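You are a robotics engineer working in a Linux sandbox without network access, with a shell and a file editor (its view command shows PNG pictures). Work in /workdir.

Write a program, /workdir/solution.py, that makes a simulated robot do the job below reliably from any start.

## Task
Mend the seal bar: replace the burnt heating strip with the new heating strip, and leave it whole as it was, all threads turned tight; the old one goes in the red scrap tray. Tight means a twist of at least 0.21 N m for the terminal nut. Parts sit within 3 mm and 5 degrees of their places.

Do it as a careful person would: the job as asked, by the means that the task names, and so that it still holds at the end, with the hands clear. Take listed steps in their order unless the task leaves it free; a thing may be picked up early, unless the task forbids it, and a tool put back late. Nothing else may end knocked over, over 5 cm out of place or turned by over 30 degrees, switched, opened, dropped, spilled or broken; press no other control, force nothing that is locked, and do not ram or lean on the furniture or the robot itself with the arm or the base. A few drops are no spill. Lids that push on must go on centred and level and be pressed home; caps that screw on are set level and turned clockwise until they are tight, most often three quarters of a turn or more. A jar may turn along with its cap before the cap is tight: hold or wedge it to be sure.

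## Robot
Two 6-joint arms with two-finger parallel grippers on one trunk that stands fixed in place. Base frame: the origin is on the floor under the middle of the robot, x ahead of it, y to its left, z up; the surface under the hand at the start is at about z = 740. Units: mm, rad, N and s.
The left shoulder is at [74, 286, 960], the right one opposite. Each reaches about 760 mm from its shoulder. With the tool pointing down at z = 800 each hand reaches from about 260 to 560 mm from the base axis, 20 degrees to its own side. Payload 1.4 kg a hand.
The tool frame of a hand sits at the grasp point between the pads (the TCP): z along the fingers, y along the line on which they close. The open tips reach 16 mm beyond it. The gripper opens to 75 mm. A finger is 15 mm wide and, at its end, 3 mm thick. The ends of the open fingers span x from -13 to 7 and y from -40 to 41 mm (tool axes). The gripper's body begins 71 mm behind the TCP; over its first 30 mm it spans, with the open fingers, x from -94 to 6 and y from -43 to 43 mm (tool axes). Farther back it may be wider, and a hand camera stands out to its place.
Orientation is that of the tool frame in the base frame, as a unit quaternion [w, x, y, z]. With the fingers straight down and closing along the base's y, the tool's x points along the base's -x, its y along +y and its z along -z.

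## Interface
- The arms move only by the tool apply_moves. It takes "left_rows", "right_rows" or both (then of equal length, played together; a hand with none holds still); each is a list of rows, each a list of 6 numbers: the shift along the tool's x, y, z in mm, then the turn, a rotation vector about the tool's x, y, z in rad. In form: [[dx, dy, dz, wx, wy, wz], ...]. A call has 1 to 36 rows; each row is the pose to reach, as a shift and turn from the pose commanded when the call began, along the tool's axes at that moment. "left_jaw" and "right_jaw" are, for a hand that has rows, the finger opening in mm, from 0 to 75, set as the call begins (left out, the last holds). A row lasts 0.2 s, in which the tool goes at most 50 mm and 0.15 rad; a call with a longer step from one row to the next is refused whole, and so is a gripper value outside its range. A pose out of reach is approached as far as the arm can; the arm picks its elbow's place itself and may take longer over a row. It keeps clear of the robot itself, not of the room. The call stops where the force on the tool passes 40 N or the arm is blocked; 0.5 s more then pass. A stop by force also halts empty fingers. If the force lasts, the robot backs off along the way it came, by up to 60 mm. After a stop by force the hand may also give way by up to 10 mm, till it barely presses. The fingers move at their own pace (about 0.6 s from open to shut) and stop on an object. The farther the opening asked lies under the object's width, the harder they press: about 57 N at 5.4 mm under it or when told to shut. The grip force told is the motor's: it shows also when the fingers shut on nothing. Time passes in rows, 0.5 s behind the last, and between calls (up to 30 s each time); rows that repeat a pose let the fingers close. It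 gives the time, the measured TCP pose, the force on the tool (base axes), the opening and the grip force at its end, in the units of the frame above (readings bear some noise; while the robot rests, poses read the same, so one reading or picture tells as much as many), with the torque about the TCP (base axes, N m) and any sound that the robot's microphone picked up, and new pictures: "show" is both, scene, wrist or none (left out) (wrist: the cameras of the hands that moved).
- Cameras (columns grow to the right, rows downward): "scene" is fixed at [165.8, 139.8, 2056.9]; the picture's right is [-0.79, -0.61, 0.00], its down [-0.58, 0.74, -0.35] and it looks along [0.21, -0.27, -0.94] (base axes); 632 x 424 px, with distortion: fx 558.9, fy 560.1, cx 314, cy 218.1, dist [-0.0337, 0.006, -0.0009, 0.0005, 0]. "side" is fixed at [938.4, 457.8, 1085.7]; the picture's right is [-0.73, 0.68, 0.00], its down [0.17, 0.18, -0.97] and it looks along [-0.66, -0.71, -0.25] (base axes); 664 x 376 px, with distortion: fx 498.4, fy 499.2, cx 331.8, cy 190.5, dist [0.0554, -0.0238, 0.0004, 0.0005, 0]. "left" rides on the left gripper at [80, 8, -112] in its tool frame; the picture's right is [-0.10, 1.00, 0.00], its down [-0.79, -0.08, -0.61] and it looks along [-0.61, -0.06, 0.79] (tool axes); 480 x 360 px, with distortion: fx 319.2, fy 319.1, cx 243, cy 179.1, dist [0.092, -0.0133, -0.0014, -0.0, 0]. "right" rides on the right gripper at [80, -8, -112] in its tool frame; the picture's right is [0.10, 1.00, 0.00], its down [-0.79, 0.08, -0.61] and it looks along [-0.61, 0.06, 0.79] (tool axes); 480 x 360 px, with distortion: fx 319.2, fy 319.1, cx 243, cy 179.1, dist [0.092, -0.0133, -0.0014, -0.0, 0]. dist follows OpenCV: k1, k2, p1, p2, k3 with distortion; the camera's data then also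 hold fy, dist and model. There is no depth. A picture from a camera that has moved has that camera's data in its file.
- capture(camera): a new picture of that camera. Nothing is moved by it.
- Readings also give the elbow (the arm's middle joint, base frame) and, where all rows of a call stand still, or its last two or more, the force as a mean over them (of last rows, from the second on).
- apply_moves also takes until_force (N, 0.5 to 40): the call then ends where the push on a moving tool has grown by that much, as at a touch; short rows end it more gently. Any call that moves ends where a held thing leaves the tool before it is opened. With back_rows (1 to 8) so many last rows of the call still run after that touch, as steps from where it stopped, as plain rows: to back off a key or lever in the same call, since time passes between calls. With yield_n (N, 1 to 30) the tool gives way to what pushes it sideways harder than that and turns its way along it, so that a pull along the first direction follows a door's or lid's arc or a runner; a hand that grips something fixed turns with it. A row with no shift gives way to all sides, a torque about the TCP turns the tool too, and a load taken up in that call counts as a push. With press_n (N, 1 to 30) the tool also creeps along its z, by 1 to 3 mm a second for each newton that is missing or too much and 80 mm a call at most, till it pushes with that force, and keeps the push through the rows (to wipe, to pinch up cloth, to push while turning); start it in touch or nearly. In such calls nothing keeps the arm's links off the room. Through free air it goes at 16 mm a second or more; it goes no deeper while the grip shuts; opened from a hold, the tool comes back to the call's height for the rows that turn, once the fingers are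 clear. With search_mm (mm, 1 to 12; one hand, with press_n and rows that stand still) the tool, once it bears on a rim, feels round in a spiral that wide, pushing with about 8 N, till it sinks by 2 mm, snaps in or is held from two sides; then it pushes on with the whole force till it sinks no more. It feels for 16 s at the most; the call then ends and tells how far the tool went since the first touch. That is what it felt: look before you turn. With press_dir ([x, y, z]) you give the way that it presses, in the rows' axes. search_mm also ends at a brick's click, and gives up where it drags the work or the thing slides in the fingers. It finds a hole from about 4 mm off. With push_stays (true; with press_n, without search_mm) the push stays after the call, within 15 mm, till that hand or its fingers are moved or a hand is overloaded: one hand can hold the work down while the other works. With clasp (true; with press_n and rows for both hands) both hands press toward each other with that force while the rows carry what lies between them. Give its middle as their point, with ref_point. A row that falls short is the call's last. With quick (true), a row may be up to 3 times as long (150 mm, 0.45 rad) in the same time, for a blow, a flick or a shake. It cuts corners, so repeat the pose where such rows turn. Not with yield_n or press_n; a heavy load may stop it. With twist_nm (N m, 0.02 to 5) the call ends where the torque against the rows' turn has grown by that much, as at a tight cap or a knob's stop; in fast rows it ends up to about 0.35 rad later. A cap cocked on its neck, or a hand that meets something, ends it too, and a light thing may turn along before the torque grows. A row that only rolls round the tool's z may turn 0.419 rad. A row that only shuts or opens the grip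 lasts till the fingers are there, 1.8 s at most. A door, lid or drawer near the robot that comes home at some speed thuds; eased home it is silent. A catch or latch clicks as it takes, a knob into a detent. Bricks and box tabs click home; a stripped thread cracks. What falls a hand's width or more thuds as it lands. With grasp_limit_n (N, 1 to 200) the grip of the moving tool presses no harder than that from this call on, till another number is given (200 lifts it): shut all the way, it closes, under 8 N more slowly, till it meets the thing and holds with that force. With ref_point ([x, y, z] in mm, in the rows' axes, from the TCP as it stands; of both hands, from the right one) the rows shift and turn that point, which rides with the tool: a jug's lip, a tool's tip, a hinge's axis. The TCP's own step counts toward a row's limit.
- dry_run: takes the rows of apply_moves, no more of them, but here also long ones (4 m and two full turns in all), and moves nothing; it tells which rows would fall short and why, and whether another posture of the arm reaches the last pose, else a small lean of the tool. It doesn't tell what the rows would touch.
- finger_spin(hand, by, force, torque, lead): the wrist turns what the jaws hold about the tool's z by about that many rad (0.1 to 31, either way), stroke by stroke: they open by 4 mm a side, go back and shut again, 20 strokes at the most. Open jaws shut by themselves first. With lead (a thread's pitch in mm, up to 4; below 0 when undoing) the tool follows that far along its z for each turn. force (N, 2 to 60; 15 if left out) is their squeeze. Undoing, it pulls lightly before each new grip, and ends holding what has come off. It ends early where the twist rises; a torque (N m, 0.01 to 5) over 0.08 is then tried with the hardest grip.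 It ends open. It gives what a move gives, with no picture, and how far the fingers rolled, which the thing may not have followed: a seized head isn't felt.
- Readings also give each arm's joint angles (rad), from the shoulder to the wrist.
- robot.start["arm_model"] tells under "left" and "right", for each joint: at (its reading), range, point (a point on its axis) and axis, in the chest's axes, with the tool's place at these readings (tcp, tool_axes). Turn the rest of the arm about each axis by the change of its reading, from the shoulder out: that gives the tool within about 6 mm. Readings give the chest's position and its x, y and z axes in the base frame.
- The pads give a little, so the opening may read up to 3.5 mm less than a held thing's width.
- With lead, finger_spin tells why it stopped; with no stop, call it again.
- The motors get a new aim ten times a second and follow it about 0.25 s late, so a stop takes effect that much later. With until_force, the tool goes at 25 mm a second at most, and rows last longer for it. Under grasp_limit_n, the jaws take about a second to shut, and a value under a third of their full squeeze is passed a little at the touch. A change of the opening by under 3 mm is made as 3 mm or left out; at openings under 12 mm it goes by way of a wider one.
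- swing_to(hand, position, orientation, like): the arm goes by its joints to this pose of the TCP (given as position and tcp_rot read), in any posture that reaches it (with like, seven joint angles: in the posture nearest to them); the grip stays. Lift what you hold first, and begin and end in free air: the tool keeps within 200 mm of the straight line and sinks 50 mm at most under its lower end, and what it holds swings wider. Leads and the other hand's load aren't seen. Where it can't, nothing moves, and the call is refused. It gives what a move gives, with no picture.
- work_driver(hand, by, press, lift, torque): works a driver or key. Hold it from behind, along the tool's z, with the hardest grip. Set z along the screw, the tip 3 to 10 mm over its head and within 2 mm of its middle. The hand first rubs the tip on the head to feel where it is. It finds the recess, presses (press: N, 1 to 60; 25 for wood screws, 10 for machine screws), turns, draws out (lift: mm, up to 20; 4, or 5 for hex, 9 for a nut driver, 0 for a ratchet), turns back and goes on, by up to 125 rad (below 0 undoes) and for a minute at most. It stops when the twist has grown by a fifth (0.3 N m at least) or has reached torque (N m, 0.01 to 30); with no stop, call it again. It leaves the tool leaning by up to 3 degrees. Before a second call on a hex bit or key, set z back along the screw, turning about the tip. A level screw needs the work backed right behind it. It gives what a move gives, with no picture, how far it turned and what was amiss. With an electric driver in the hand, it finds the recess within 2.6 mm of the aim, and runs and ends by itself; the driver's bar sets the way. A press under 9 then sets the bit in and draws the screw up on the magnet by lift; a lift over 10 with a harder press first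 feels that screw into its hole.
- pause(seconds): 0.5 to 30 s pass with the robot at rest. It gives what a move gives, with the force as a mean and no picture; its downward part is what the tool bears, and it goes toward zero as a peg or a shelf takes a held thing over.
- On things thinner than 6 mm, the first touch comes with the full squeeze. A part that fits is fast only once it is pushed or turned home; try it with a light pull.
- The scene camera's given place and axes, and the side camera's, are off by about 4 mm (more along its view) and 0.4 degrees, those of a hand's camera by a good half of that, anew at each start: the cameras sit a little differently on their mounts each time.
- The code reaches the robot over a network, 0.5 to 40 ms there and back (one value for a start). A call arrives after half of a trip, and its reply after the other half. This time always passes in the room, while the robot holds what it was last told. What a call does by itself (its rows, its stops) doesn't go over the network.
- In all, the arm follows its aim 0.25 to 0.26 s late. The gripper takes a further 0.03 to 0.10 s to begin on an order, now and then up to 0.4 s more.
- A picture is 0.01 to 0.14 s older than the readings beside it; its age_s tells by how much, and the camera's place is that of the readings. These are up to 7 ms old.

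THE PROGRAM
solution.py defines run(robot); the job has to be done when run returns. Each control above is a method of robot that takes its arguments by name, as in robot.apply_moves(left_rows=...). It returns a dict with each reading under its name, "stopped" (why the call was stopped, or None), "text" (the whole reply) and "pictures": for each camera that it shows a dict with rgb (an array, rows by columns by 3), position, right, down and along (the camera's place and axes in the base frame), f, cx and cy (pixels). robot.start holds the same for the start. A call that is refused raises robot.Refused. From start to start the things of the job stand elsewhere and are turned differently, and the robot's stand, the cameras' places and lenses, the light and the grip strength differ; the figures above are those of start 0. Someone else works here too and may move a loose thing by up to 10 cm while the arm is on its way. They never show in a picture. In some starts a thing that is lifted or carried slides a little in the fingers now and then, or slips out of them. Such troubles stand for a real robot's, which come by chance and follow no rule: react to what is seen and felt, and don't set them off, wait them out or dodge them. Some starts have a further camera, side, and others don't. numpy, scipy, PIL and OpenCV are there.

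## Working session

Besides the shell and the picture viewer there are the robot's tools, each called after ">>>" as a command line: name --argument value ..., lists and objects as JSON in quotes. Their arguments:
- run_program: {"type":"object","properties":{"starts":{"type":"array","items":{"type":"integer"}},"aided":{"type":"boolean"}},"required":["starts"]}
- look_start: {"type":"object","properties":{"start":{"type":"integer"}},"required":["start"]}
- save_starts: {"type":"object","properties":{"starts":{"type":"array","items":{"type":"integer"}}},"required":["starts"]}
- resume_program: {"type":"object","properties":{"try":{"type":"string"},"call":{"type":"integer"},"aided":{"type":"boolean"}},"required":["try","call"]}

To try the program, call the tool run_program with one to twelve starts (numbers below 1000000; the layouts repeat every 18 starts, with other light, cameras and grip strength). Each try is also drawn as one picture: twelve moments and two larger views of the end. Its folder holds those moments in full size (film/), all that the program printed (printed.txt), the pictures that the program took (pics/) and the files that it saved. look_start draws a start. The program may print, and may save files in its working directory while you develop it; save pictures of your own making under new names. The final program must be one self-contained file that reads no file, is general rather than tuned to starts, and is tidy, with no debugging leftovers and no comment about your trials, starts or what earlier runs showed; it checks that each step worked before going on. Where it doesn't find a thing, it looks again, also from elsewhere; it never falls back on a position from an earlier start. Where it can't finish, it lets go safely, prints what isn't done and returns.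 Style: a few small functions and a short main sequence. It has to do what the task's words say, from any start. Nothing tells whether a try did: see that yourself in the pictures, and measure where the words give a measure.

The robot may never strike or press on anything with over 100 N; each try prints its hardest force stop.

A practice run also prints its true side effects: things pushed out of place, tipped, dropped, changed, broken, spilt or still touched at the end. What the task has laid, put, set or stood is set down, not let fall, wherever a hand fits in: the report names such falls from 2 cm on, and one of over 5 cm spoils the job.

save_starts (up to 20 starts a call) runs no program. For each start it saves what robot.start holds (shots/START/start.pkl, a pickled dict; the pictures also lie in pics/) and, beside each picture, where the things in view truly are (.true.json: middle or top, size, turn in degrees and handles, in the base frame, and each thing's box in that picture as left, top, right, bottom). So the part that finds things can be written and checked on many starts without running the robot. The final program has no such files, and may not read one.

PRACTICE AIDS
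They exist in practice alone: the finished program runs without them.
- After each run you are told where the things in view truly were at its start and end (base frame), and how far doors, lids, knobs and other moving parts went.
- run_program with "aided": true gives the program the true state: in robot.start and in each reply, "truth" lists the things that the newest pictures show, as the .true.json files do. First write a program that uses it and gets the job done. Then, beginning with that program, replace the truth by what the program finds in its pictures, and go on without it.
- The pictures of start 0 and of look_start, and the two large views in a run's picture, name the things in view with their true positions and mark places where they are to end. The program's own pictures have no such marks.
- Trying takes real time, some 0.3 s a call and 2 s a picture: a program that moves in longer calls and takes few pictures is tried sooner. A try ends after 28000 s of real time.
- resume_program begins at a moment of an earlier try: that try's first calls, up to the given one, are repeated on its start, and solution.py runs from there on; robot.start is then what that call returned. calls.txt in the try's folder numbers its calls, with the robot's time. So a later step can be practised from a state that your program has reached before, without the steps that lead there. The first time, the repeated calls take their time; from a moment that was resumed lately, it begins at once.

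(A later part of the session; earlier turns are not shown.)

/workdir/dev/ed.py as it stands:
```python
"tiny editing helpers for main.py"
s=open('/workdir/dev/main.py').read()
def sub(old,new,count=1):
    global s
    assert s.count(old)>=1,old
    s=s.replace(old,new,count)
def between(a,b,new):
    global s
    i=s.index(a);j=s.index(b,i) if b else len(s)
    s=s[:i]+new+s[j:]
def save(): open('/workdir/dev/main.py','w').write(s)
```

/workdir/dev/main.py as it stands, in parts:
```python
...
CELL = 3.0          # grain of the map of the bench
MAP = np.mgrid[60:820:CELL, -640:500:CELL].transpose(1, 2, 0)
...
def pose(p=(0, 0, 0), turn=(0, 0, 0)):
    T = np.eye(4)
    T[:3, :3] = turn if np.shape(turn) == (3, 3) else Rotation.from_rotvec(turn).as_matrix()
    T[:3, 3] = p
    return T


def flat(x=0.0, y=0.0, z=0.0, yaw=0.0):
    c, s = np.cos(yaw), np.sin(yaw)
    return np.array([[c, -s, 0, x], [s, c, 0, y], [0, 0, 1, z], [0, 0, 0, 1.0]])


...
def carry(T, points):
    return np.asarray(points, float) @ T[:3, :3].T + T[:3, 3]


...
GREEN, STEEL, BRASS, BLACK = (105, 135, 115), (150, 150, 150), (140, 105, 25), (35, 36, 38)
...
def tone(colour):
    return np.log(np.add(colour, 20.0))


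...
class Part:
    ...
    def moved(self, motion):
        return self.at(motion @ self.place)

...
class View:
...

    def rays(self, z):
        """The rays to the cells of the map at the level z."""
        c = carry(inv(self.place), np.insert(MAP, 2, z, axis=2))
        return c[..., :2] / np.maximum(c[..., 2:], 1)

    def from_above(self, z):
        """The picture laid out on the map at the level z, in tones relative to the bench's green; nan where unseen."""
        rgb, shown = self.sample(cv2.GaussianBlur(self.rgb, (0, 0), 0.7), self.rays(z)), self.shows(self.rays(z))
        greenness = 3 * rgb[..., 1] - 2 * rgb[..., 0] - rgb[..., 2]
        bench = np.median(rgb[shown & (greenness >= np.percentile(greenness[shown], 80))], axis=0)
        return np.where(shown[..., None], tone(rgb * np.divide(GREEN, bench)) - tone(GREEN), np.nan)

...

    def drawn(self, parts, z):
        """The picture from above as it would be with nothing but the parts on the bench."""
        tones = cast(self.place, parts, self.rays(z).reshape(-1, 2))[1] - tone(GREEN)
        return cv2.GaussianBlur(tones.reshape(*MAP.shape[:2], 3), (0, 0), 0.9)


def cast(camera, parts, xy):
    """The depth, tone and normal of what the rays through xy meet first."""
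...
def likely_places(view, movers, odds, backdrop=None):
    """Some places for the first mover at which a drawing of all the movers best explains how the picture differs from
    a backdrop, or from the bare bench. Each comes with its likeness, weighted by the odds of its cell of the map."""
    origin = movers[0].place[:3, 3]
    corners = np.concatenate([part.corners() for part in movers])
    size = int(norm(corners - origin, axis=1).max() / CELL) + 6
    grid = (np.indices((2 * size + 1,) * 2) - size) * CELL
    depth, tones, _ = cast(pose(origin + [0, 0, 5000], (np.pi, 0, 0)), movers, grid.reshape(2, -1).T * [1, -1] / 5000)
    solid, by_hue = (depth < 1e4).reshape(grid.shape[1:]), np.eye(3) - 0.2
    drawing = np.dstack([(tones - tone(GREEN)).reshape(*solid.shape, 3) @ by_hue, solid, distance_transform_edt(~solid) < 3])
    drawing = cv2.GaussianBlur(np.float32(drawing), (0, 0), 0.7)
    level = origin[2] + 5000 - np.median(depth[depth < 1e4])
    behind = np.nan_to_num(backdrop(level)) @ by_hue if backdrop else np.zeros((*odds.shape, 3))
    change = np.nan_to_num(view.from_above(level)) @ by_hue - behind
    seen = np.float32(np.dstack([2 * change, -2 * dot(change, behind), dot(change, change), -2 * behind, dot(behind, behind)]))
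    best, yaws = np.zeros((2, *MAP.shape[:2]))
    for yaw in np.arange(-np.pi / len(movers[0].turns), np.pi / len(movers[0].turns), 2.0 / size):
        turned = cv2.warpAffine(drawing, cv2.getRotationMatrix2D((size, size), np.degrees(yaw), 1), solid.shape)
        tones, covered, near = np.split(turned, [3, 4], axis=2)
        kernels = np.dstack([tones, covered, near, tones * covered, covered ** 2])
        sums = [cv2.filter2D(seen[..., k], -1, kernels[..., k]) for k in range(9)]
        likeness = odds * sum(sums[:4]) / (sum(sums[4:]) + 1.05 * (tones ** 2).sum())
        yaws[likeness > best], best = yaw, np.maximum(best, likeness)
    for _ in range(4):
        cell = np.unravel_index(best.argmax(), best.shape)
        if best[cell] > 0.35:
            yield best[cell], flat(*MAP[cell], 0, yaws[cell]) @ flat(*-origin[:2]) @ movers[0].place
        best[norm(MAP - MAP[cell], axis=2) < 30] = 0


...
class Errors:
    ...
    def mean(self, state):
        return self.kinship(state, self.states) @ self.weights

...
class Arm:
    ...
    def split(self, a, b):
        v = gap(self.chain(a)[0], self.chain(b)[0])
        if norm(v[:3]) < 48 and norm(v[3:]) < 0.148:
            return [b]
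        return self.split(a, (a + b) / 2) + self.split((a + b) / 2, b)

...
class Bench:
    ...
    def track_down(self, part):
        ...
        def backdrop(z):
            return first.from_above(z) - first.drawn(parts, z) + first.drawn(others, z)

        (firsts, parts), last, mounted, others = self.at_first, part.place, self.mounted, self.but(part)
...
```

>>> run_program --starts '[558,559,560,562,563,564,568,570,571,572,573,574]' --aided true

```text
start 558: the program ran to its end; ended at 737 s after 332 calls; force stops 0; side effects: none; picture: runs/056_start558/film.png
truly, at the start (base frame, mm): new heating strip middle [526.0, -239.0, 756.0], turned -132.0 degrees; non-stick cover middle [439.0, -206.0, 775.0], turned -135.0 degrees; end clamp middle [546.0, -99.0, 787.0], turned -135.0 degrees; end clamp middle [333.0, -312.0, 787.0], turned 45.0 degrees; terminal nut middle [551.0, -94.0, 802.0], turned -135.0 degrees; terminal nut middle [327.0, -318.0, 802.0], turned -135.0 degrees; burnt heating strip middle [439.0, -206.0, 778.0], turned -135.0 degrees; scrap top [377.0, -72.0, 744.0], turned -139.0 degrees; seal bar middle [439.0, -206.0, 775.0], turned -135.0 degrees; red scrap tray middle [377.0, -72.0, 752.0], turned -139.0 degrees; strip rest middle [544.0, -256.0, 747.0], turned -132.0 degrees; figure six type block middle [81.0, -503.0, 761.0], turned -135.0 degrees; dash type block middle [35.0, -456.0, 761.0], turned -135.0 degrees; leaflet middle [582.0, -495.0, 873.0], turned -142.0 degrees; figure eight type block middle [128.0, -549.0, 761.0], turned -135.0 degrees; figure seven type block middle [175.0, -596.0, 761.0], turned -135.0 degrees
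truly, at the end (base frame, mm): new heating strip middle [440.0, -206.0, 778.0], turned -135.0 degrees; non-stick cover middle [439.0, -206.0, 775.0], turned -135.0 degrees; end clamp middle [294.0, -443.0, 747.0], turned 113.0 degrees; end clamp middle [264.0, -266.0, 747.0], turned 67.0 degrees; terminal nut middle [349.0, -422.0, 748.0], turned 148.0 degrees; terminal nut middle [292.0, -394.0, 748.0], turned 129.0 degrees; burnt heating strip middle [378.0, -73.0, 746.0], turned -139.0 degrees; scrap top [377.0, -72.0, 744.0], turned -139.0 degrees; figure six type block middle [81.0, -503.0, 761.0], turned -135.0 degrees; dash type block middle [35.0, -456.0, 761.0], turned -135.0 degrees; slash type block middle [46.0, -538.0, 761.0], turned -135.0 degrees; slash type block middle [-1.0, -491.0, 761.0], turned -135.0 degrees; figure eight type block middle [128.0, -549.0, 761.0], turned -135.0 degrees; figure two type block middle [93.0, -585.0, 761.0], turned -135.0 degrees; type tray middle [87.0, -544.0, 746.0], turned -135.0 degrees; figure seven type block middle [175.0, -596.0, 761.0], turned -135.0 degrees
dropped
dropped
dropped
dropped

start 559: the program ran to its end; ended at 720 s after 272 calls; force stops 0; side effects: none; picture: runs/056_start559/film.png
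truly, at the start (base frame, mm): new heating strip middle [451.0, -179.0, 756.0], turned -130.0 degrees; non-stick cover middle [439.0, -64.0, 775.0], turned -135.0 degrees; end clamp middle [546.0, 42.0, 787.0], turned -135.0 degrees; end clamp middle [333.0, -171.0, 787.0], turned 45.0 degrees; terminal nut middle [551.0, 47.0, 802.0], turned -135.0 degrees; terminal nut middle [327.0, -176.0, 802.0], turned -135.0 degrees; scrap top [342.0, 28.0, 744.0], turned -135.0 degrees; red scrap tray middle [342.0, 28.0, 752.0], turned -135.0 degrees; seal bar middle [439.0, -64.0, 775.0], turned -135.0 degrees; strip rest middle [470.0, -195.0, 747.0], turned -130.0 degrees; figure eight type block middle [128.0, -408.0, 761.0], turned -135.0 degrees; figure seven type block middle [175.0, -455.0, 761.0], turned -135.0 degrees; type tray middle [87.0, -402.0, 746.0], turned -135.0 degrees; leaflet middle [641.0, -307.0, 873.0], turned -131.0 degrees; figure four type block middle [139.0, -490.0, 761.0], turned -135.0 degrees
truly, at the end (base frame, mm): new heating strip middle [451.0, -179.0, 756.0], turned -130.0 degrees; non-stick cover middle [456.0, -85.0, 755.0], turned -135.0 degrees; end clamp middle [320.0, -360.0, 747.0], turned 137.0 degrees; end clamp middle [329.0, -459.0, 747.0], turned -45.0 degrees; terminal nut middle [529.0, 169.0, 748.0], turned -166.0 degrees; terminal nut middle [290.0, -248.0, 748.0], turned -159.0 degrees; burnt heating strip middle [440.0, -64.0, 778.0], turned -135.0 degrees; scrap top [342.0, 28.0, 744.0], turned -135.0 degrees; strip rest middle [470.0, -195.0, 747.0], turned -130.0 degrees; seal bar middle [440.0, -64.0, 775.0], turned -135.0 degrees; red scrap tray middle [342.0, 28.0, 752.0], turned -135.0 degrees; figure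 eight type block middle [128.0, -408.0, 761.0], turned -135.0 degrees; figure seven type block middle [175.0, -455.0, 761.0], turned -135.0 degrees; type tray middle [87.0, -402.0, 746.0], turned -135.0 degrees; leaflet middle [641.0, -307.0, 873.0], turned -131.0 degrees; figure four type block middle [139.0, -490.0, 761.0], turned -135.0 degrees
dropped
the fingers missed the cover
the cover lies the wrong way up
the cover lies the wrong way up
the fingers missed the cover
the fingers missed the cover
the cover lies the wrong way up
the cover lies the wrong way up
FAILED Mishap('giving up after 8 attempts')

start 560: the program ran to its end; ended at 1119 s after 515 calls; force stops 0; side effects: sb cover is still touched; sb burnt was dropped, not set down; picture: runs/056_start560/film.png
truly, at the start (base frame, mm): new heating strip middle [434.0, -194.0, 756.0], turned -136.0 degrees; non-stick cover middle [368.0, -135.0, 775.0], turned -135.0 degrees; end clamp middle [475.0, -29.0, 787.0], turned -135.0 degrees; end clamp middle [262.0, -242.0, 787.0], turned 45.0 degrees; terminal nut middle [480.0, -23.0, 802.0], turned -135.0 degrees; terminal nut middle [257.0, -247.0, 802.0], turned -135.0 degrees; burnt heating strip middle [368.0, -135.0, 778.0], turned -135.0 degrees; scrap top [300.0, -38.0, 744.0], turned -140.0 degrees; seal bar middle [368.0, -135.0, 775.0], turned -135.0 degrees; red scrap tray middle [300.0, -38.0, 752.0], turned -140.0 degrees; strip rest middle [452.0, -212.0, 747.0], turned -136.0 degrees; leaflet middle [638.0, -306.0, 873.0], turned -145.0 degrees; figure eight type block middle [57.0, -479.0, 761.0], turned -135.0 degrees; figure seven type block middle [104.0, -525.0, 761.0], turned -135.0 degrees; type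 tray middle [16.0, -473.0, 746.0], turned -135.0 degrees; figure four type block middle [68.0, -561.0, 761.0], turned -135.0 degrees
truly, at the end (base frame, mm): new heating strip middle [369.0, -136.0, 778.0], turned -135.0 degrees; non-stick cover middle [363.0, -133.0, 788.0], turned -134.0 degrees; end clamp middle [317.0, -481.0, 747.0], turned 136.0 degrees; end clamp middle [295.0, -371.0, 747.0], turned -68.0 degrees; terminal nut middle [502.0, 77.0, 748.0], turned 177.0 degrees; terminal nut middle [261.0, -457.0, 748.0], turned 84.0 degrees; burnt heating strip middle [301.0, -38.0, 746.0], turned -140.0 degrees; scrap top [300.0, -37.0, 744.0], turned -140.0 degrees; seal bar middle [369.0, -135.0, 775.0], turned -135.0 degrees; strip rest middle [459.0, -212.0, 747.0], turned -133.0 degrees; red scrap tray middle [300.0, -37.0, 752.0], turned -140.0 degrees; figure eight type block middle [57.0, -479.0, 761.0], turned -135.0 degrees; figure seven type block middle [104.0, -525.0, 761.0], turned -135.0 degrees; leaflet middle [638.0, -306.0, 873.0], turned -145.0 degrees; type tray middle [16.0, -473.0, 746.0], turned -135.0 degrees
dropped
dropped
dropped
dropped
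the cover lies the wrong way up
the cover does not go on
the cover does not go down
the cover is not seen at its place
the cover does not go down
the cover is not seen at its place
the cover does not go on
FAILED Mishap('giving up after 8 attempts')

start 562: the program ran to its end; ended at 806 s after 367 calls; force stops 1, the hardest at 40 N; side effects: sb strip is still touched; picture: runs/056_start562/film.png
truly, at the start (base frame, mm): new heating strip middle [443.0, -176.0, 756.0], turned -134.0 degrees; non-stick cover middle [368.0, -135.0, 775.0], turned -135.0 degrees; end clamp middle [475.0, -29.0, 787.0], turned -135.0 degrees; end clamp middle [262.0, -242.0, 787.0], turned 45.0 degrees; terminal nut middle [480.0, -23.0, 802.0], turned -135.0 degrees; terminal nut middle [257.0, -247.0, 802.0], turned -135.0 degrees; scrap top [215.0, -108.0, 744.0], turned -142.0 degrees; seal bar middle [368.0, -135.0, 775.0], turned -135.0 degrees; strip rest middle [461.0, -194.0, 747.0], turned -134.0 degrees; red scrap tray middle [215.0, -108.0, 752.0], turned -142.0 degrees; leaflet middle [606.0, -345.0, 873.0], turned -132.0 degrees; figure eight type block middle [57.0, -479.0, 761.0], turned -135.0 degrees; figure seven type block middle [104.0, -525.0, 761.0], turned -135.0 degrees; type tray middle [16.0, -473.0, 746.0], turned -135.0 degrees; figure four type block middle [68.0, -561.0, 761.0], turned -135.0 degrees
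truly, at the end (base frame, mm): new heating strip middle [413.0, -156.0, 742.0], turned -135.0 degrees; non-stick cover middle [479.0, -210.0, 762.0], turned -134.0 degrees; end clamp middle [355.0, -367.0, 747.0], turned 159.0 degrees; end clamp middle [305.0, -423.0, 747.0], turned 45.0 degrees; terminal nut middle [418.0, 42.0, 748.0], turned -169.0 degrees; terminal nut middle [299.0, -339.0, 748.0], turned 100.0 degrees; burnt heating strip middle [221.0, -105.0, 746.0], turned -142.0 degrees; scrap top [215.0, -108.0, 744.0], turned -142.0 degrees; seal bar middle [368.0, -134.0, 775.0], turned -135.0 degrees; strip rest middle [463.0, -195.0, 747.0], turned -135.0 degrees; red scrap tray middle [215.0, -108.0, 752.0], turned -142.0 degrees; leaflet middle [606.0, -345.0, 873.0], turned -132.0 degrees; figure eight type block middle [57.0, -479.0, 761.0], turned -135.0 degrees; figure seven type block middle [104.0, -525.0, 761.0], turned -135.0 degrees; type tray middle [16.0, -473.0, 746.0], turned -135.0 degrees; figure four type block middle [68.0, -561.0, 761.0], turned -135.0 degrees
dropped
dropped
dropped
the fingers missed the new strip
the fingers missed the new strip
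stopped in row 1 (right hand): the force on the tool passed its limit at 40 N (the readings are from after the stop); the commanded pose is now the measured one
the fingers missed the new strip
the fingers missed the new strip
the fingers missed the new strip
the fingers missed the new strip
FAILED Mishap('giving up after 8 attempts')

start 563: the program ran to its end; ended at 1000 s after 437 calls; force stops 0; side effects: none; picture: runs/056_start563/film.png
truly, at the start (base frame, mm): new heating strip middle [436.0, 105.0, 756.0], turned -92.0 degrees; non-stick cover middle [356.0, 115.0, 775.0], turned -90.0 degrees; end clamp middle [356.0, 266.0, 787.0], turned -90.0 degrees; end clamp middle [356.0, -35.0, 787.0], turned 90.0 degrees; terminal nut middle [356.0, 273.0, 802.0], turned -90.0 degrees; terminal nut middle [356.0, -43.0, 802.0], turned -90.0 degrees; scrap top [238.0, -4.0, 744.0], turned -79.0 degrees; red scrap tray middle [238.0, -4.0, 752.0], turned -79.0 degrees; seal bar middle [356.0, 115.0, 775.0], turned -90.0 degrees; strip rest middle [461.0, 104.0, 747.0], turned -92.0 degrees; dash type block middle [247.0, -348.0, 761.0], turned -90.0 degrees; figure six type block middle [313.0, -348.0, 761.0], turned -90.0 degrees; figure eight type block middle [379.0, -348.0, 761.0], turned -90.0 degrees; leaflet middle [659.0, 156.0, 873.0], turned -89.0 degrees; type tray middle [346.0, -373.0, 746.0], turned -90.0 degrees; figure seven type block middle [445.0, -348.0, 761.0], turned -90.0 degrees
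truly, at the end (base frame, mm): new heating strip middle [356.0, 116.0, 778.0], turned -90.0 degrees; non-stick cover middle [528.0, 94.0, 751.0], turned -93.0 degrees; end clamp middle [334.0, 358.0, 747.0], turned 22.0 degrees; end clamp middle [451.0, -150.0, 747.0], turned 22.0 degrees; terminal nut middle [388.0, 354.0, 748.0], turned -111.0 degrees; terminal nut middle [387.0, -123.0, 748.0], turned -151.0 degrees; burnt heating strip middle [238.0, 2.0, 746.0], turned -79.0 degrees; scrap top [241.0, -3.0, 744.0], turned -79.0 degrees; strip rest middle [461.0, 104.0, 747.0], turned -91.0 degrees; seal bar middle [356.0, 115.0, 775.0], turned -90.0 degrees; red scrap tray middle [241.0, -3.0, 752.0], turned -79.0 degrees; leaflet middle [659.0, 156.0, 873.0], turned -89.0 degrees; frame nut middle [216.0, -485.0, 748.0], turned 90.0 degrees; slash type block middle [247.0, -398.0, 761.0], turned -90.0 degrees; dash type block middle [247.0, -348.0, 761.0], turned -90.0 degrees; slash type block middle [313.0, -398.0, 761.0], turned -90.0 degrees
dropped
dropped
dropped
dropped
the cover lies the wrong way up
the cover is not seen at its place
the cover lies the wrong way up
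the cover lies the wrong way up
the cover does not go on
the cover is not seen at its place
the cover lies the wrong way up
FAILED Mishap('giving up after 8 attempts')

start 564: the program ran to its end; ended at 861 s after 395 calls; force stops 0; side effects: none; picture: runs/056_start564/film.png
truly, at the start (base frame, mm): new heating strip middle [537.0, -245.0, 756.0], turned -132.0 degrees; non-stick cover middle [510.0, -135.0, 775.0], turned -135.0 degrees; end clamp middle [616.0, -29.0, 787.0], turned -135.0 degrees; end clamp middle [403.0, -242.0, 787.0], turned 45.0 degrees; terminal nut middle [622.0, -23.0, 802.0], turned -135.0 degrees; terminal nut middle [398.0, -247.0, 802.0], turned -135.0 degrees; scrap top [457.0, 7.0, 744.0], turned -137.0 degrees; seal bar middle [510.0, -135.0, 775.0], turned -135.0 degrees; strip rest middle [556.0, -261.0, 747.0], turned -132.0 degrees; red scrap tray middle [457.0, 7.0, 752.0], turned -137.0 degrees; figure six type block middle [152.0, -432.0, 761.0], turned -135.0 degrees; dash type block middle [105.0, -385.0, 761.0], turned -135.0 degrees; figure eight type block middle [199.0, -479.0, 761.0], turned -135.0 degrees; type tray middle [158.0, -473.0, 746.0], turned -135.0 degrees; figure seven type block middle [245.0, -525.0, 761.0], turned -135.0 degrees; slash type block middle [117.0, -467.0, 761.0], turned -135.0 degrees
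truly, at the end (base frame, mm): new heating strip middle [511.0, -135.0, 778.0], turned -135.0 degrees; non-stick cover middle [535.0, -184.0, 751.0], turned -137.0 degrees; end clamp middle [421.0, -458.0, 747.0], turned 158.0 degrees; end clamp middle [339.0, -404.0, 747.0], turned -23.0 degrees; terminal nut middle [399.0, -399.0, 748.0], turned 82.0 degrees; terminal nut middle [362.0, -342.0, 748.0], turned 177.0 degrees; burnt heating strip middle [459.0, 6.0, 746.0], turned -137.0 degrees; scrap top [459.0, 5.0, 744.0], turned -136.0 degrees; strip rest middle [561.0, -265.0, 747.0], turned -130.0 degrees; seal bar middle [510.0, -135.0, 775.0], turned -135.0 degrees; figure eight type block middle [199.0, -479.0, 761.0], turned -135.0 degrees; figure seven type block middle [245.0, -525.0, 761.0], turned -135.0 degrees; red scrap tray middle [459.0, 5.0, 752.0], turned -136.0 degrees; figure six type block middle [152.0, -432.0, 761.0], turned -135.0 degrees; type tray middle [158.0, -473.0, 746.0], turned -135.0 degrees; leaflet middle [760.0, -387.0, 873.0], turned -135.0 degrees
dropped
dropped
dropped
dropped
the cover lies the wrong way up
the cover lies the wrong way up
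the cover lies the wrong way up
the cover lies the wrong way up
the cover lies the wrong way up
the cover lies the wrong way up
the cover lies the wrong way up
FAILED Mishap('giving up after 8 attempts')

start 568: the program ran to its end; ended at 382 s after 114 calls; force stops 0; side effects: none; picture: runs/056_start568/film.png
truly, at the start (base frame, mm): new heating strip middle [484.0, 61.0, 756.0], turned -90.0 degrees; non-stick cover middle [406.0, -35.0, 775.0], turned -90.0 degrees; end clamp middle [406.0, 115.0, 787.0], turned -90.0 degrees; end clamp middle [406.0, -185.0, 787.0], turned 90.0 degrees; terminal nut middle [406.0, 123.0, 802.0], turned -90.0 degrees; terminal nut middle [406.0, -193.0, 802.0], turned -90.0 degrees; scrap top [296.0, -76.0, 744.0], turned -90.0 degrees; red scrap tray middle [296.0, -76.0, 752.0], turned -90.0 degrees; seal bar middle [406.0, -35.0, 775.0], turned -90.0 degrees; strip rest middle [509.0, 61.0, 747.0], turned -90.0 degrees; dash type block middle [297.0, -498.0, 761.0], turned -90.0 degrees; leaflet middle [721.0, -132.0, 873.0], turned -95.0 degrees; figure six type block middle [363.0, -498.0, 761.0], turned -90.0 degrees
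truly, at the end (base frame, mm): new heating strip middle [484.0, 61.0, 756.0], turned -90.0 degrees; non-stick cover middle [406.0, -35.0, 775.0], turned -90.0 degrees; end clamp middle [406.0, 115.0, 787.0], turned -90.0 degrees; end clamp middle [406.0, -185.0, 787.0], turned 90.0 degrees; terminal nut middle [406.0, 123.0, 802.0], turned -90.0 degrees; terminal nut middle [406.0, -193.0, 802.0], turned -90.0 degrees; scrap top [296.0, -76.0, 744.0], turned -90.0 degrees; dash type block middle [297.0, -498.0, 761.0], turned -90.0 degrees; slash type block middle [297.0, -548.0, 761.0], turned -90.0 degrees; frame nut middle [266.0, -635.0, 748.0], turned 90.0 degrees; figure six type block middle [363.0, -498.0, 761.0], turned -90.0 degrees; slash type block middle [363.0, -548.0, 761.0], turned -90.0 degrees; type tray middle [396.0, -523.0, 746.0], turned -90.0 degrees; figure eight type block middle [429.0, -498.0, 761.0], turned -90.0 degrees; figure two type block middle [429.0, -548.0, 761.0], turned -90.0 degrees; strip rest middle [509.0, 61.0, 747.0], turned -90.0 degrees
the jig is not to be seen
the jig is not to be seen
the jig is not to be seen
the jig is not to be seen
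the jig is not to be seen
the jig is not to be seen
the jig is not to be seen
the jig is not to be seen
FAILED Mishap('giving up after 8 attempts')

start 570: the program ran to its end; ended at 777 s after 279 calls; force stops 0; side effects: none; picture: runs/056_start570/film.png
truly, at the start (base frame, mm): new heating strip middle [603.0, 47.0, 756.0], turned -78.0 degrees; non-stick cover middle [506.0, -35.0, 775.0], turned -90.0 degrees; end clamp middle [506.0, 116.0, 787.0], turned -90.0 degrees; end clamp middle [506.0, -185.0, 787.0], turned 90.0 degrees; terminal nut middle [506.0, 123.0, 802.0], turned -90.0 degrees; terminal nut middle [506.0, -193.0, 802.0], turned -90.0 degrees; scrap top [370.0, -81.0, 744.0], turned -90.0 degrees; dash type block middle [397.0, -498.0, 761.0], turned -90.0 degrees; slash type block middle [397.0, -548.0, 761.0], turned -90.0 degrees; figure six type block middle [463.0, -498.0, 761.0], turned -90.0 degrees; slash type block middle [463.0, -548.0, 761.0], turned -90.0 degrees; frame nut middle [366.0, -635.0, 748.0], turned 90.0 degrees; type tray middle [496.0, -523.0, 746.0], turned -90.0 degrees; figure eight type block middle [529.0, -498.0, 761.0], turned -90.0 degrees; figure two type block middle [529.0, -548.0, 761.0], turned -90.0 degrees; seal bar middle [506.0, -35.0, 775.0], turned -90.0 degrees
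truly, at the end (base frame, mm): new heating strip middle [603.0, 47.0, 756.0], turned -78.0 degrees; non-stick cover middle [561.0, -144.0, 788.0], turned -137.0 degrees; end clamp middle [518.0, 227.0, 747.0], turned -20.0 degrees; end clamp middle [549.0, -280.0, 747.0], turned 0.0 degrees; terminal nut middle [448.0, 198.0, 748.0], turned -129.0 degrees; terminal nut middle [480.0, -281.0, 748.0], turned -134.0 degrees; burnt heating strip middle [505.0, -35.0, 778.0], turned -90.0 degrees; scrap top [370.0, -81.0, 744.0], turned -90.0 degrees; red scrap tray middle [370.0, -81.0, 752.0], turned -90.0 degrees; seal bar middle [505.0, -35.0, 775.0], turned -90.0 degrees; dash type block middle [397.0, -498.0, 761.0], turned -90.0 degrees; figure six type block middle [463.0, -498.0, 761.0], turned -90.0 degrees; figure eight type block middle [529.0, -498.0, 761.0], turned -90.0 degrees; type tray middle [496.0, -523.0, 746.0], turned -90.0 degrees; slash type block middle [397.0, -548.0, 761.0], turned -90.0 degrees; slash type block middle [463.0, -548.0, 761.0], turned -90.0 degrees
dropped
the cover lies the wrong way up
the cover lies the wrong way up
the cover lies the wrong way up
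the cover lies the wrong way up
the cover lies the wrong way up
the cover lies the wrong way up
the cover lies the wrong way up
FAILED Mishap('giving up after 8 attempts')

start 571: the program ran to its end; ended at 1024 s after 459 calls; force stops 0; side effects: sb strip is still touched; picture: runs/056_start571/film.png
truly, at the start (base frame, mm): new heating strip middle [494.0, -194.0, 756.0], turned -137.0 degrees; non-stick cover middle [439.0, -135.0, 775.0], turned -135.0 degrees; end clamp middle [546.0, -29.0, 787.0], turned -135.0 degrees; end clamp middle [333.0, -242.0, 787.0], turned 45.0 degrees; terminal nut middle [551.0, -23.0, 802.0], turned -135.0 degrees; terminal nut middle [327.0, -247.0, 802.0], turned -135.0 degrees; burnt heating strip middle [439.0, -135.0, 778.0], turned -135.0 degrees; scrap top [316.0, -110.0, 744.0], turned -131.0 degrees; red scrap tray middle [316.0, -110.0, 752.0], turned -131.0 degrees; seal bar middle [439.0, -135.0, 775.0], turned -135.0 degrees; strip rest middle [511.0, -213.0, 747.0], turned -137.0 degrees; figure eight type block middle [128.0, -479.0, 761.0], turned -135.0 degrees; figure seven type block middle [175.0, -525.0, 761.0], turned -135.0 degrees; leaflet middle [601.0, -418.0, 873.0], turned -125.0 degrees; type tray middle [87.0, -473.0, 746.0], turned -135.0 degrees; figure two type block middle [93.0, -514.0, 761.0], turned -135.0 degrees
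truly, at the end (base frame, mm): new heating strip middle [484.0, -155.0, 742.0], turned -135.0 degrees; non-stick cover middle [545.0, -222.0, 762.0], turned -133.0 degrees; end clamp middle [405.0, -365.0, 747.0], turned 158.0 degrees; end clamp middle [296.0, -371.0, 747.0], turned -45.0 degrees; terminal nut middle [354.0, -368.0, 748.0], turned 91.0 degrees; terminal nut middle [321.0, -427.0, 748.0], turned 152.0 degrees; burnt heating strip middle [320.0, -98.0, 746.0], turned -129.0 degrees; scrap top [318.0, -98.0, 744.0], turned -129.0 degrees; seal bar middle [439.0, -135.0, 775.0], turned -135.0 degrees; strip rest middle [525.0, -222.0, 747.0], turned -132.0 degrees; red scrap tray middle [318.0, -98.0, 752.0], turned -129.0 degrees; leaflet middle [601.0, -418.0, 873.0], turned -125.0 degrees; figure eight type block middle [128.0, -479.0, 761.0], turned -135.0 degrees; figure seven type block middle [175.0, -525.0, 761.0], turned -135.0 degrees; type tray middle [87.0, -473.0, 746.0], turned -135.0 degrees; figure four type block middle [139.0, -561.0, 761.0], turned -135.0 degrees
dropped
the cover lies the wrong way up
the cover lies the wrong way up
dropped
the fingers missed the burnt strip
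the fingers missed the burnt strip
stopped in row 3 (right hand): the held thing left the tool; the commanded pose is now the measured one
dropped
the fingers missed the new strip
the fingers missed the new strip
the fingers missed the new strip
the fingers missed the new strip
the fingers missed the new strip
the fingers missed the new strip
the fingers missed the new strip
FAILED Mishap('giving up after 8 attempts')

start 572: the program ran to its end; ended at 801 s after 364 calls; force stops 0; side effects: none; picture: runs/056_start572/film.png
truly, at the start (base frame, mm): new heating strip middle [541.0, -97.0, 756.0], turned -142.0 degrees; non-stick cover middle [439.0, -64.0, 775.0], turned -135.0 degrees; end clamp middle [546.0, 42.0, 787.0], turned -135.0 degrees; end clamp middle [333.0, -171.0, 787.0], turned 45.0 degrees; terminal nut middle [551.0, 47.0, 802.0], turned -135.0 degrees; terminal nut middle [327.0, -176.0, 802.0], turned -135.0 degrees; burnt heating strip middle [439.0, -64.0, 778.0], turned -135.0 degrees; scrap top [326.0, -19.0, 744.0], turned -140.0 degrees; red scrap tray middle [326.0, -19.0, 752.0], turned -140.0 degrees; seal bar middle [439.0, -64.0, 775.0], turned -135.0 degrees; strip rest middle [557.0, -117.0, 747.0], turned -142.0 degrees; leaflet middle [640.0, -315.0, 873.0], turned -131.0 degrees; figure eight type block middle [128.0, -408.0, 761.0], turned -135.0 degrees; figure seven type block middle [175.0, -455.0, 761.0], turned -135.0 degrees; type tray middle [87.0, -402.0, 746.0], turned -135.0 degrees
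truly, at the end (base frame, mm): new heating strip middle [440.0, -64.0, 778.0], turned -135.0 degrees; non-stick cover middle [440.0, -65.0, 775.0], turned -135.0 degrees; end clamp middle [353.0, -303.0, 747.0], turned 159.0 degrees; end clamp middle [452.0, -243.0, 747.0], turned 45.0 degrees; terminal nut middle [506.0, 141.0, 748.0], turned -148.0 degrees; terminal nut middle [391.0, -247.0, 748.0], turned 142.0 degrees; burnt heating strip middle [324.0, -19.0, 746.0], turned -140.0 degrees; scrap top [322.0, -16.0, 744.0], turned -141.0 degrees; figure four type block middle [139.0, -490.0, 761.0], turned -135.0 degrees; figure eight type block middle [128.0, -408.0, 761.0], turned -135.0 degrees; figure seven type block middle [175.0, -455.0, 761.0], turned -135.0 degrees; type tray middle [87.0, -402.0, 746.0], turned -135.0 degrees; type holder middle [-98.0, -588.0, 761.0], turned -135.0 degrees; clamp frame middle [4.0, -690.0, 750.0], turned -135.0 degrees; leaflet middle [145.0, -831.0, 873.0], turned -135.0 degrees; red scrap tray middle [322.0, -16.0, 752.0], turned -141.0 degrees
dropped
the fingers missed the cover
dropped
dropped
dropped

start 573: the program ran to its end; ended at 772 s after 347 calls; force stops 0; side effects: none; picture: runs/056_start573/film.png
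truly, at the start (base frame, mm): new heating strip middle [596.0, -240.0, 756.0], turned -127.0 degrees; non-stick cover middle [474.0, -171.0, 775.0], turned -135.0 degrees; end clamp middle [581.0, -64.0, 787.0], turned -135.0 degrees; end clamp middle [368.0, -277.0, 787.0], turned 45.0 degrees; terminal nut middle [586.0, -59.0, 802.0], turned -135.0 degrees; terminal nut middle [363.0, -282.0, 802.0], turned -135.0 degrees; scrap top [456.0, -1.0, 744.0], turned -130.0 degrees; seal bar middle [474.0, -171.0, 775.0], turned -135.0 degrees; red scrap tray middle [456.0, -1.0, 752.0], turned -130.0 degrees; strip rest middle [616.0, -255.0, 747.0], turned -127.0 degrees; figure six type block middle [117.0, -467.0, 761.0], turned -135.0 degrees; figure eight type block middle [163.0, -514.0, 761.0], turned -135.0 degrees; figure seven type block middle [210.0, -561.0, 761.0], turned -135.0 degrees; type tray middle [122.0, -508.0, 746.0], turned -135.0 degrees; slash type block middle [81.0, -503.0, 761.0], turned -135.0 degrees; figure two type block middle [128.0, -549.0, 761.0], turned -135.0 degrees
truly, at the end (base frame, mm): new heating strip middle [475.0, -170.0, 778.0], turned -135.0 degrees; non-stick cover middle [476.0, -170.0, 775.0], turned -135.0 degrees; end clamp middle [380.0, -454.0, 747.0], turned 158.0 degrees; end clamp middle [333.0, -367.0, 747.0], turned -22.0 degrees; terminal nut middle [451.0, -367.0, 748.0], turned 9.0 degrees; terminal nut middle [386.0, -396.0, 748.0], turned 149.0 degrees; burnt heating strip middle [455.0, -3.0, 746.0], turned -130.0 degrees; scrap top [456.0, -1.0, 744.0], turned -130.0 degrees; slash type block middle [81.0, -503.0, 761.0], turned -135.0 degrees; figure six type block middle [117.0, -467.0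, 761.0], turned -135.0 degrees; slash type block middle [35.0, -456.0, 761.0], turned -135.0 degrees; figure two type block middle [128.0, -549.0, 761.0], turned -135.0 degrees; figure eight type block middle [163.0, -514.0, 761.0], turned -135.0 degrees; type tray middle [122.0, -508.0, 746.0], turned -135.0 degrees; figure four type block middle [175.0, -596.0, 761.0], turned -135.0 degrees; frame nut middle [-49.0, -496.0, 748.0], turned 45.0 degrees
dropped
dropped
dropped
dropped

start 574: the program ran to its end; ended at 1067 s after 495 calls; force stops 1, the hardest at 40 N; side effects: none; picture: runs/056_start574/film.png
truly, at the start (base frame, mm): new heating strip middle [479.0, -227.0, 756.0], turned -141.0 degrees; non-stick cover middle [368.0, -206.0, 775.0], turned -135.0 degrees; end clamp middle [475.0, -99.0, 787.0], turned -135.0 degrees; end clamp middle [262.0, -312.0, 787.0], turned 45.0 degrees; terminal nut middle [480.0, -94.0, 802.0], turned -135.0 degrees; terminal nut middle [257.0, -317.0, 802.0], turned -135.0 degrees; scrap top [359.0, -60.0, 744.0], turned -137.0 degrees; red scrap tray middle [359.0, -60.0, 752.0], turned -137.0 degrees; seal bar middle [368.0, -206.0, 775.0], turned -135.0 degrees; strip rest middle [495.0, -247.0, 747.0], turned -141.0 degrees; leaflet middle [519.0, -480.0, 873.0], turned -136.0 degrees; figure seven type block middle [104.0, -596.0, 761.0], turned -135.0 degrees
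truly, at the end (base frame, mm): new heating strip middle [368.0, -206.0, 778.0], turned -135.0 degrees; non-stick cover middle [439.0, -202.0, 750.0], turned -134.0 degrees; end clamp middle [532.0, -43.0, 747.0], turned 180.0 degrees; end clamp middle [244.0, -515.0, 747.0], turned 45.0 degrees; terminal nut middle [327.0, -401.0, 748.0], turned -157.0 degrees; terminal nut middle [269.0, -431.0, 748.0], turned -103.0 degrees; burnt heating strip middle [364.0, -55.0, 746.0], turned -137.0 degrees; scrap top [357.0, -58.0, 744.0], turned -137.0 degrees; seal bar middle [368.0, -206.0, 775.0], turned -135.0 degrees; strip rest middle [497.0, -249.0, 747.0], turned -140.0 degrees; red scrap tray middle [357.0, -58.0, 752.0], turned -137.0 degrees; leaflet middle [519.0, -480.0, 873.0], turned -136.0 degrees; figure eight type block middle [57.0, -549.0, 761.0], turned -135.0 degrees; figure seven type block middle [104.0, -596.0, 761.0], turned -135.0 degrees; type tray middle [16.0, -544.0, 746.0], turned -135.0 degrees; figure two type block middle [22.0, -585.0, 761.0], turned -135.0 degrees
dropped
dropped
the fingers missed the burnt strip
dropped
dropped
the cover lies the wrong way up
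the cover lies the wrong way up
the cover lies the wrong way up
the cover does not go on
stopped in row 1 (right hand): the force on the tool passed its limit at 40 N (the readings are from after the stop); the commanded pose is now the measured one
the cover does not go on
the fingers missed the cover
FAILED Mishap('giving up after 8 attempts')
```

```bash
cd /workdir && head -8 runs/056_start568/dbg.txt | cut -c1-250; python - <<'E'
import cv2,glob
f=sorted(glob.glob('/workdir/runs/056_start568/pics/*scene.png'))
g=sorted(glob.glob('/workdir/runs/055_start910/pics/*scene.png'))
import numpy as np
a,b=cv2.imread(f[1]),cv2.imread(g[1])
print(a.shape,b.shape)
cv2.imwrite('/workdir/view/a.jpg',cv2.resize(np.hstack([a,b]),None,fx=1.6,fy=1.6,interpolation=cv2.INTER_CUBIC))
E
```

```text
STEP 0 find the parts n=0 t=0
  search jig 0.48 [401.  -96.1 740. ] 89.8 | 0.32 [ 648.8 -285.3  740. ] 85.0 | 0.31 [ 740.6 -268.5  740. ] 84.0 | 0.32 [ 657.6 -150.4  740. ] 86.7
  search jig 0.48 [401.  -96.1 740. ] 89.9 | 0.32 [ 648.8 -285.9  740. ] 85.0 | 0.29 [ 752.8 -269.6  740. ] 85.1 | 0.30 [ 648.  -311.5  740. ] 86.7
  search jig 0.48 [401.  -96.2 740. ] 89.8 | 0.29 [ 749.5 -265.4  740. ] 85.7 | 0.32 [ 649.1 -282.3  740. ] 84.9 | 0.32 [ 657.5 -150.6  740. ] 86.7
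  search jig 0.47 [401.  -96.1 740. ] 89.8 | 0.29 [ 753.6 -272.5  740. ] 85.5 | 0.32 [ 649.2 -281.1  740. ] 84.7 | 0.32 [ 657.6 -150.6  740. ] 86.7
  search jig 0.48 [401.  -96.1 740. ] 89.9 | 0.32 [ 648.8 -285.8  740. ] 85.0 | 0.30 [ 740.9 -265.8  740. ] 84.0 | 0.32 [ 652.1 -250.6  740. ] 84.5
  search jig 0.47 [401.  -96.2 740. ] 89.9 | 0.30 [ 740.7 -266.9  740. ] 84.0 | 0.32 [ 649.2 -280.6  740. ] 84.8 | 0.32 [ 657.6 -150.5  740. ] 86.7
  MISHAP 16 the jig is not to be seen find<survey<persist
(424, 632, 3) (424, 632, 3)
```

View /workdir/view/a.jpg

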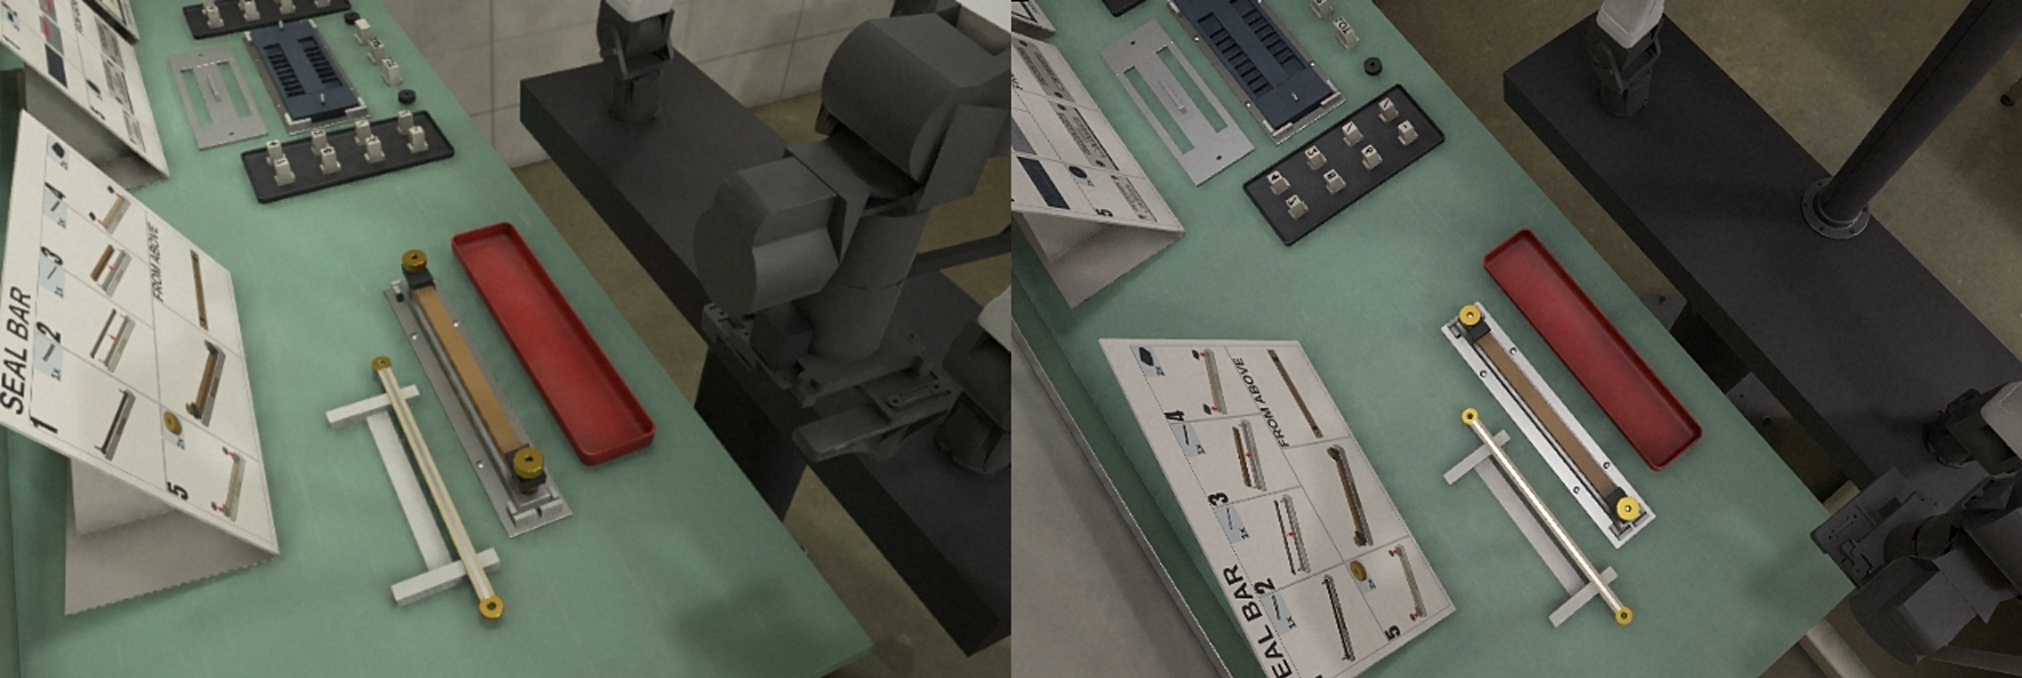

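```bash
cd /workdir/dev && ls ../shots | wc -l; ls ../shots | tr '\n' ' '; ls ../shots/0 ../shots/0/pics; python - <<'E'
from ed import *
sub('''    origin = movers[0].place[:3, 3]
    corners = np.concatenate([part.corners() for part in movers])
    size = int(norm(corners - origin, axis=1).max() / CELL) + 6
    grid = (np.indices((2 * size + 1,) * 2) - size) * CELL
    depth, tones, _ = cast(pose(origin + [0, 0, 5000], (np.pi, 0, 0)), movers, grid.reshape(2, -1).T * [1, -1] / 5000)
    solid, by_hue = (depth < 1e4).reshape(grid.shape[1:]), np.eye(3) - 0.2
    drawing = np.dstack([(tones - tone(GREEN)).reshape(*solid.shape, 3) @ by_hue, solid, distance_transform_edt(~solid) < 3])
    drawing = cv2.GaussianBlur(np.float32(drawing), (0, 0), 0.7)
    level = origin[2] + 5000 - np.median(depth[depth < 1e4])
''','''    origin, middle = movers[0].place[:3, 3], np.average(MAP.reshape(-1, 2), 0, odds.ravel() ** 20)
    corners, by_hue = np.concatenate([part.corners() for part in movers]), np.eye(3) - 0.2
    size, level = int(norm(corners - origin, axis=1).max() / CELL) + 10, corners[:, 2].mean()
    rays = view.rays(level, middle + CELL * (np.indices((2 * size + 1,) * 2).transpose(1, 2, 0) - size))
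''')
sub('''        turned = cv2.warpAffine(drawing, cv2.getRotationMatrix2D((size, size), np.degrees(yaw), 1), solid.shape)
        tones, covered, near = np.split(turned, [3, 4], axis=2)
''','''        tones, covered = view.drawn([part.moved(flat(*middle, 0, yaw) @ flat(*-origin[:2])) for part in movers], rays)
        near = cv2.dilate(covered, np.ones((5, 5)))
''')
sub('''    def rays(self, z):
        """The rays to the cells of the map at the level z."""
        c = carry(inv(self.place), np.insert(MAP, 2, z, axis=2))
''','''    def rays(self, z, cells=MAP):
        """The rays to the cells of the map at the level z."""
        c = carry(inv(self.place), np.insert(cells, 2, z, axis=2))
''')
sub('''    def drawn(self, parts, z):
        """The picture from above as it would be with nothing but the parts on the bench."""
        tones = cast(self.place, parts, self.rays(z).reshape(-1, 2))[1] - tone(GREEN)
        return cv2.GaussianBlur(tones.reshape(*MAP.shape[:2], 3), (0, 0), 0.9)
''','''    def drawn(self, parts, rays):
        """The tones that a grid of rays would show with nothing but the parts on the bench, and which rays meet them."""
        depth, tones, _ = cast(self.place, parts, rays.reshape(-1, 2))
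        layers = np.float32(np.c_[tones - tone(GREEN), depth < 1e4]).reshape(*rays.shape[:2], 4)
        return np.split(cv2.GaussianBlur(layers, (0, 0), 0.8), [3], axis=2)
''')
sub('''            return first.from_above(z) - first.drawn(parts, z) + first.drawn(others, z)
''','''            return first.from_above(z) - first.drawn(parts, first.rays(z))[0] + first.drawn(others, first.rays(z))[0]
''')
save()
E
```

```text
18
0 1 10 11 12 13 14 15 16 17 2 3 4 5 6 7 8 9 ../shots/0:
pics
start.pkl

../shots/0/pics:
000_left.json
000_left.png
000_left.true.json
000_right.json
000_right.png
000_right.true.json
000_scene.json
000_scene.png
000_scene.true.json
000_side.json
000_side.png
000_side.true.json
```

>>> save_starts --starts '[1800,1801,1802,1803,1804,1805,1806,1807,1808,1809,1810,1811,1812,1813,1814,1815,1816,1817,1818,1819]'

```text
shots/1800: start.pkl, pics/000_scene.true.json, pics/000_right.true.json, pics/000_left.true.json, pics/000_side.true.json
shots/1801: start.pkl, pics/000_scene.true.json, pics/000_right.true.json, pics/000_left.true.json, pics/000_side.true.json
shots/1802: start.pkl, pics/000_scene.true.json, pics/000_right.true.json, pics/000_left.true.json, pics/000_side.true.json
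shots/1803: start.pkl, pics/000_scene.true.json, pics/000_right.true.json, pics/000_left.true.json, pics/000_side.true.json
shots/1804: start.pkl, pics/000_scene.true.json, pics/000_right.true.json, pics/000_left.true.json, pics/000_side.true.json
shots/1805: start.pkl, pics/000_scene.true.json, pics/000_right.true.json, pics/000_left.true.json, pics/000_side.true.json
shots/1806: start.pkl, pics/000_scene.true.json, pics/000_right.true.json, pics/000_left.true.json, pics/000_side.true.json
shots/1807: start.pkl, pics/000_scene.true.json, pics/000_right.true.json, pics/000_left.true.json, pics/000_side.true.json
shots/1808: start.pkl, pics/000_scene.true.json, pics/000_right.true.json, pics/000_left.true.json, pics/000_side.true.json
shots/1809: start.pkl, pics/000_scene.true.json, pics/000_right.true.json, pics/000_left.true.json, pics/000_side.true.json
shots/1810: start.pkl, pics/000_scene.true.json, pics/000_right.true.json, pics/000_left.true.json, pics/000_side.true.json
shots/1811: start.pkl, pics/000_scene.true.json, pics/000_right.true.json, pics/000_left.true.json, pics/000_side.true.json
shots/1812: start.pkl, pics/000_scene.true.json, pics/000_right.true.json, pics/000_left.true.json, pics/000_side.true.json
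shots/1813: start.pkl, pics/000_scene.true.json, pics/000_right.true.json, pics/000_left.true.json, pics/000_side.true.json
shots/1814: start.pkl, pics/000_scene.true.json, pics/000_right.true.json, pics/000_left.true.json, pics/000_side.true.json
shots/1815: start.pkl, pics/000_scene.true.json, pics/000_right.true.json, pics/000_left.true.json, pics/000_side.true.json
shots/1816: start.pkl, pics/000_scene.true.json, pics/000_right.true.json, pics/000_left.true.json, pics/000_side.true.json
shots/1817: start.pkl, pics/000_scene.true.json, pics/000_right.true.json, pics/000_left.true.json, pics/000_side.true.json
shots/1818: start.pkl, pics/000_scene.true.json, pics/000_right.true.json, pics/000_left.true.json, pics/000_side.true.json
shots/1819: start.pkl, pics/000_scene.true.json, pics/000_right.true.json, pics/000_left.true.json, pics/000_side.true.json
```

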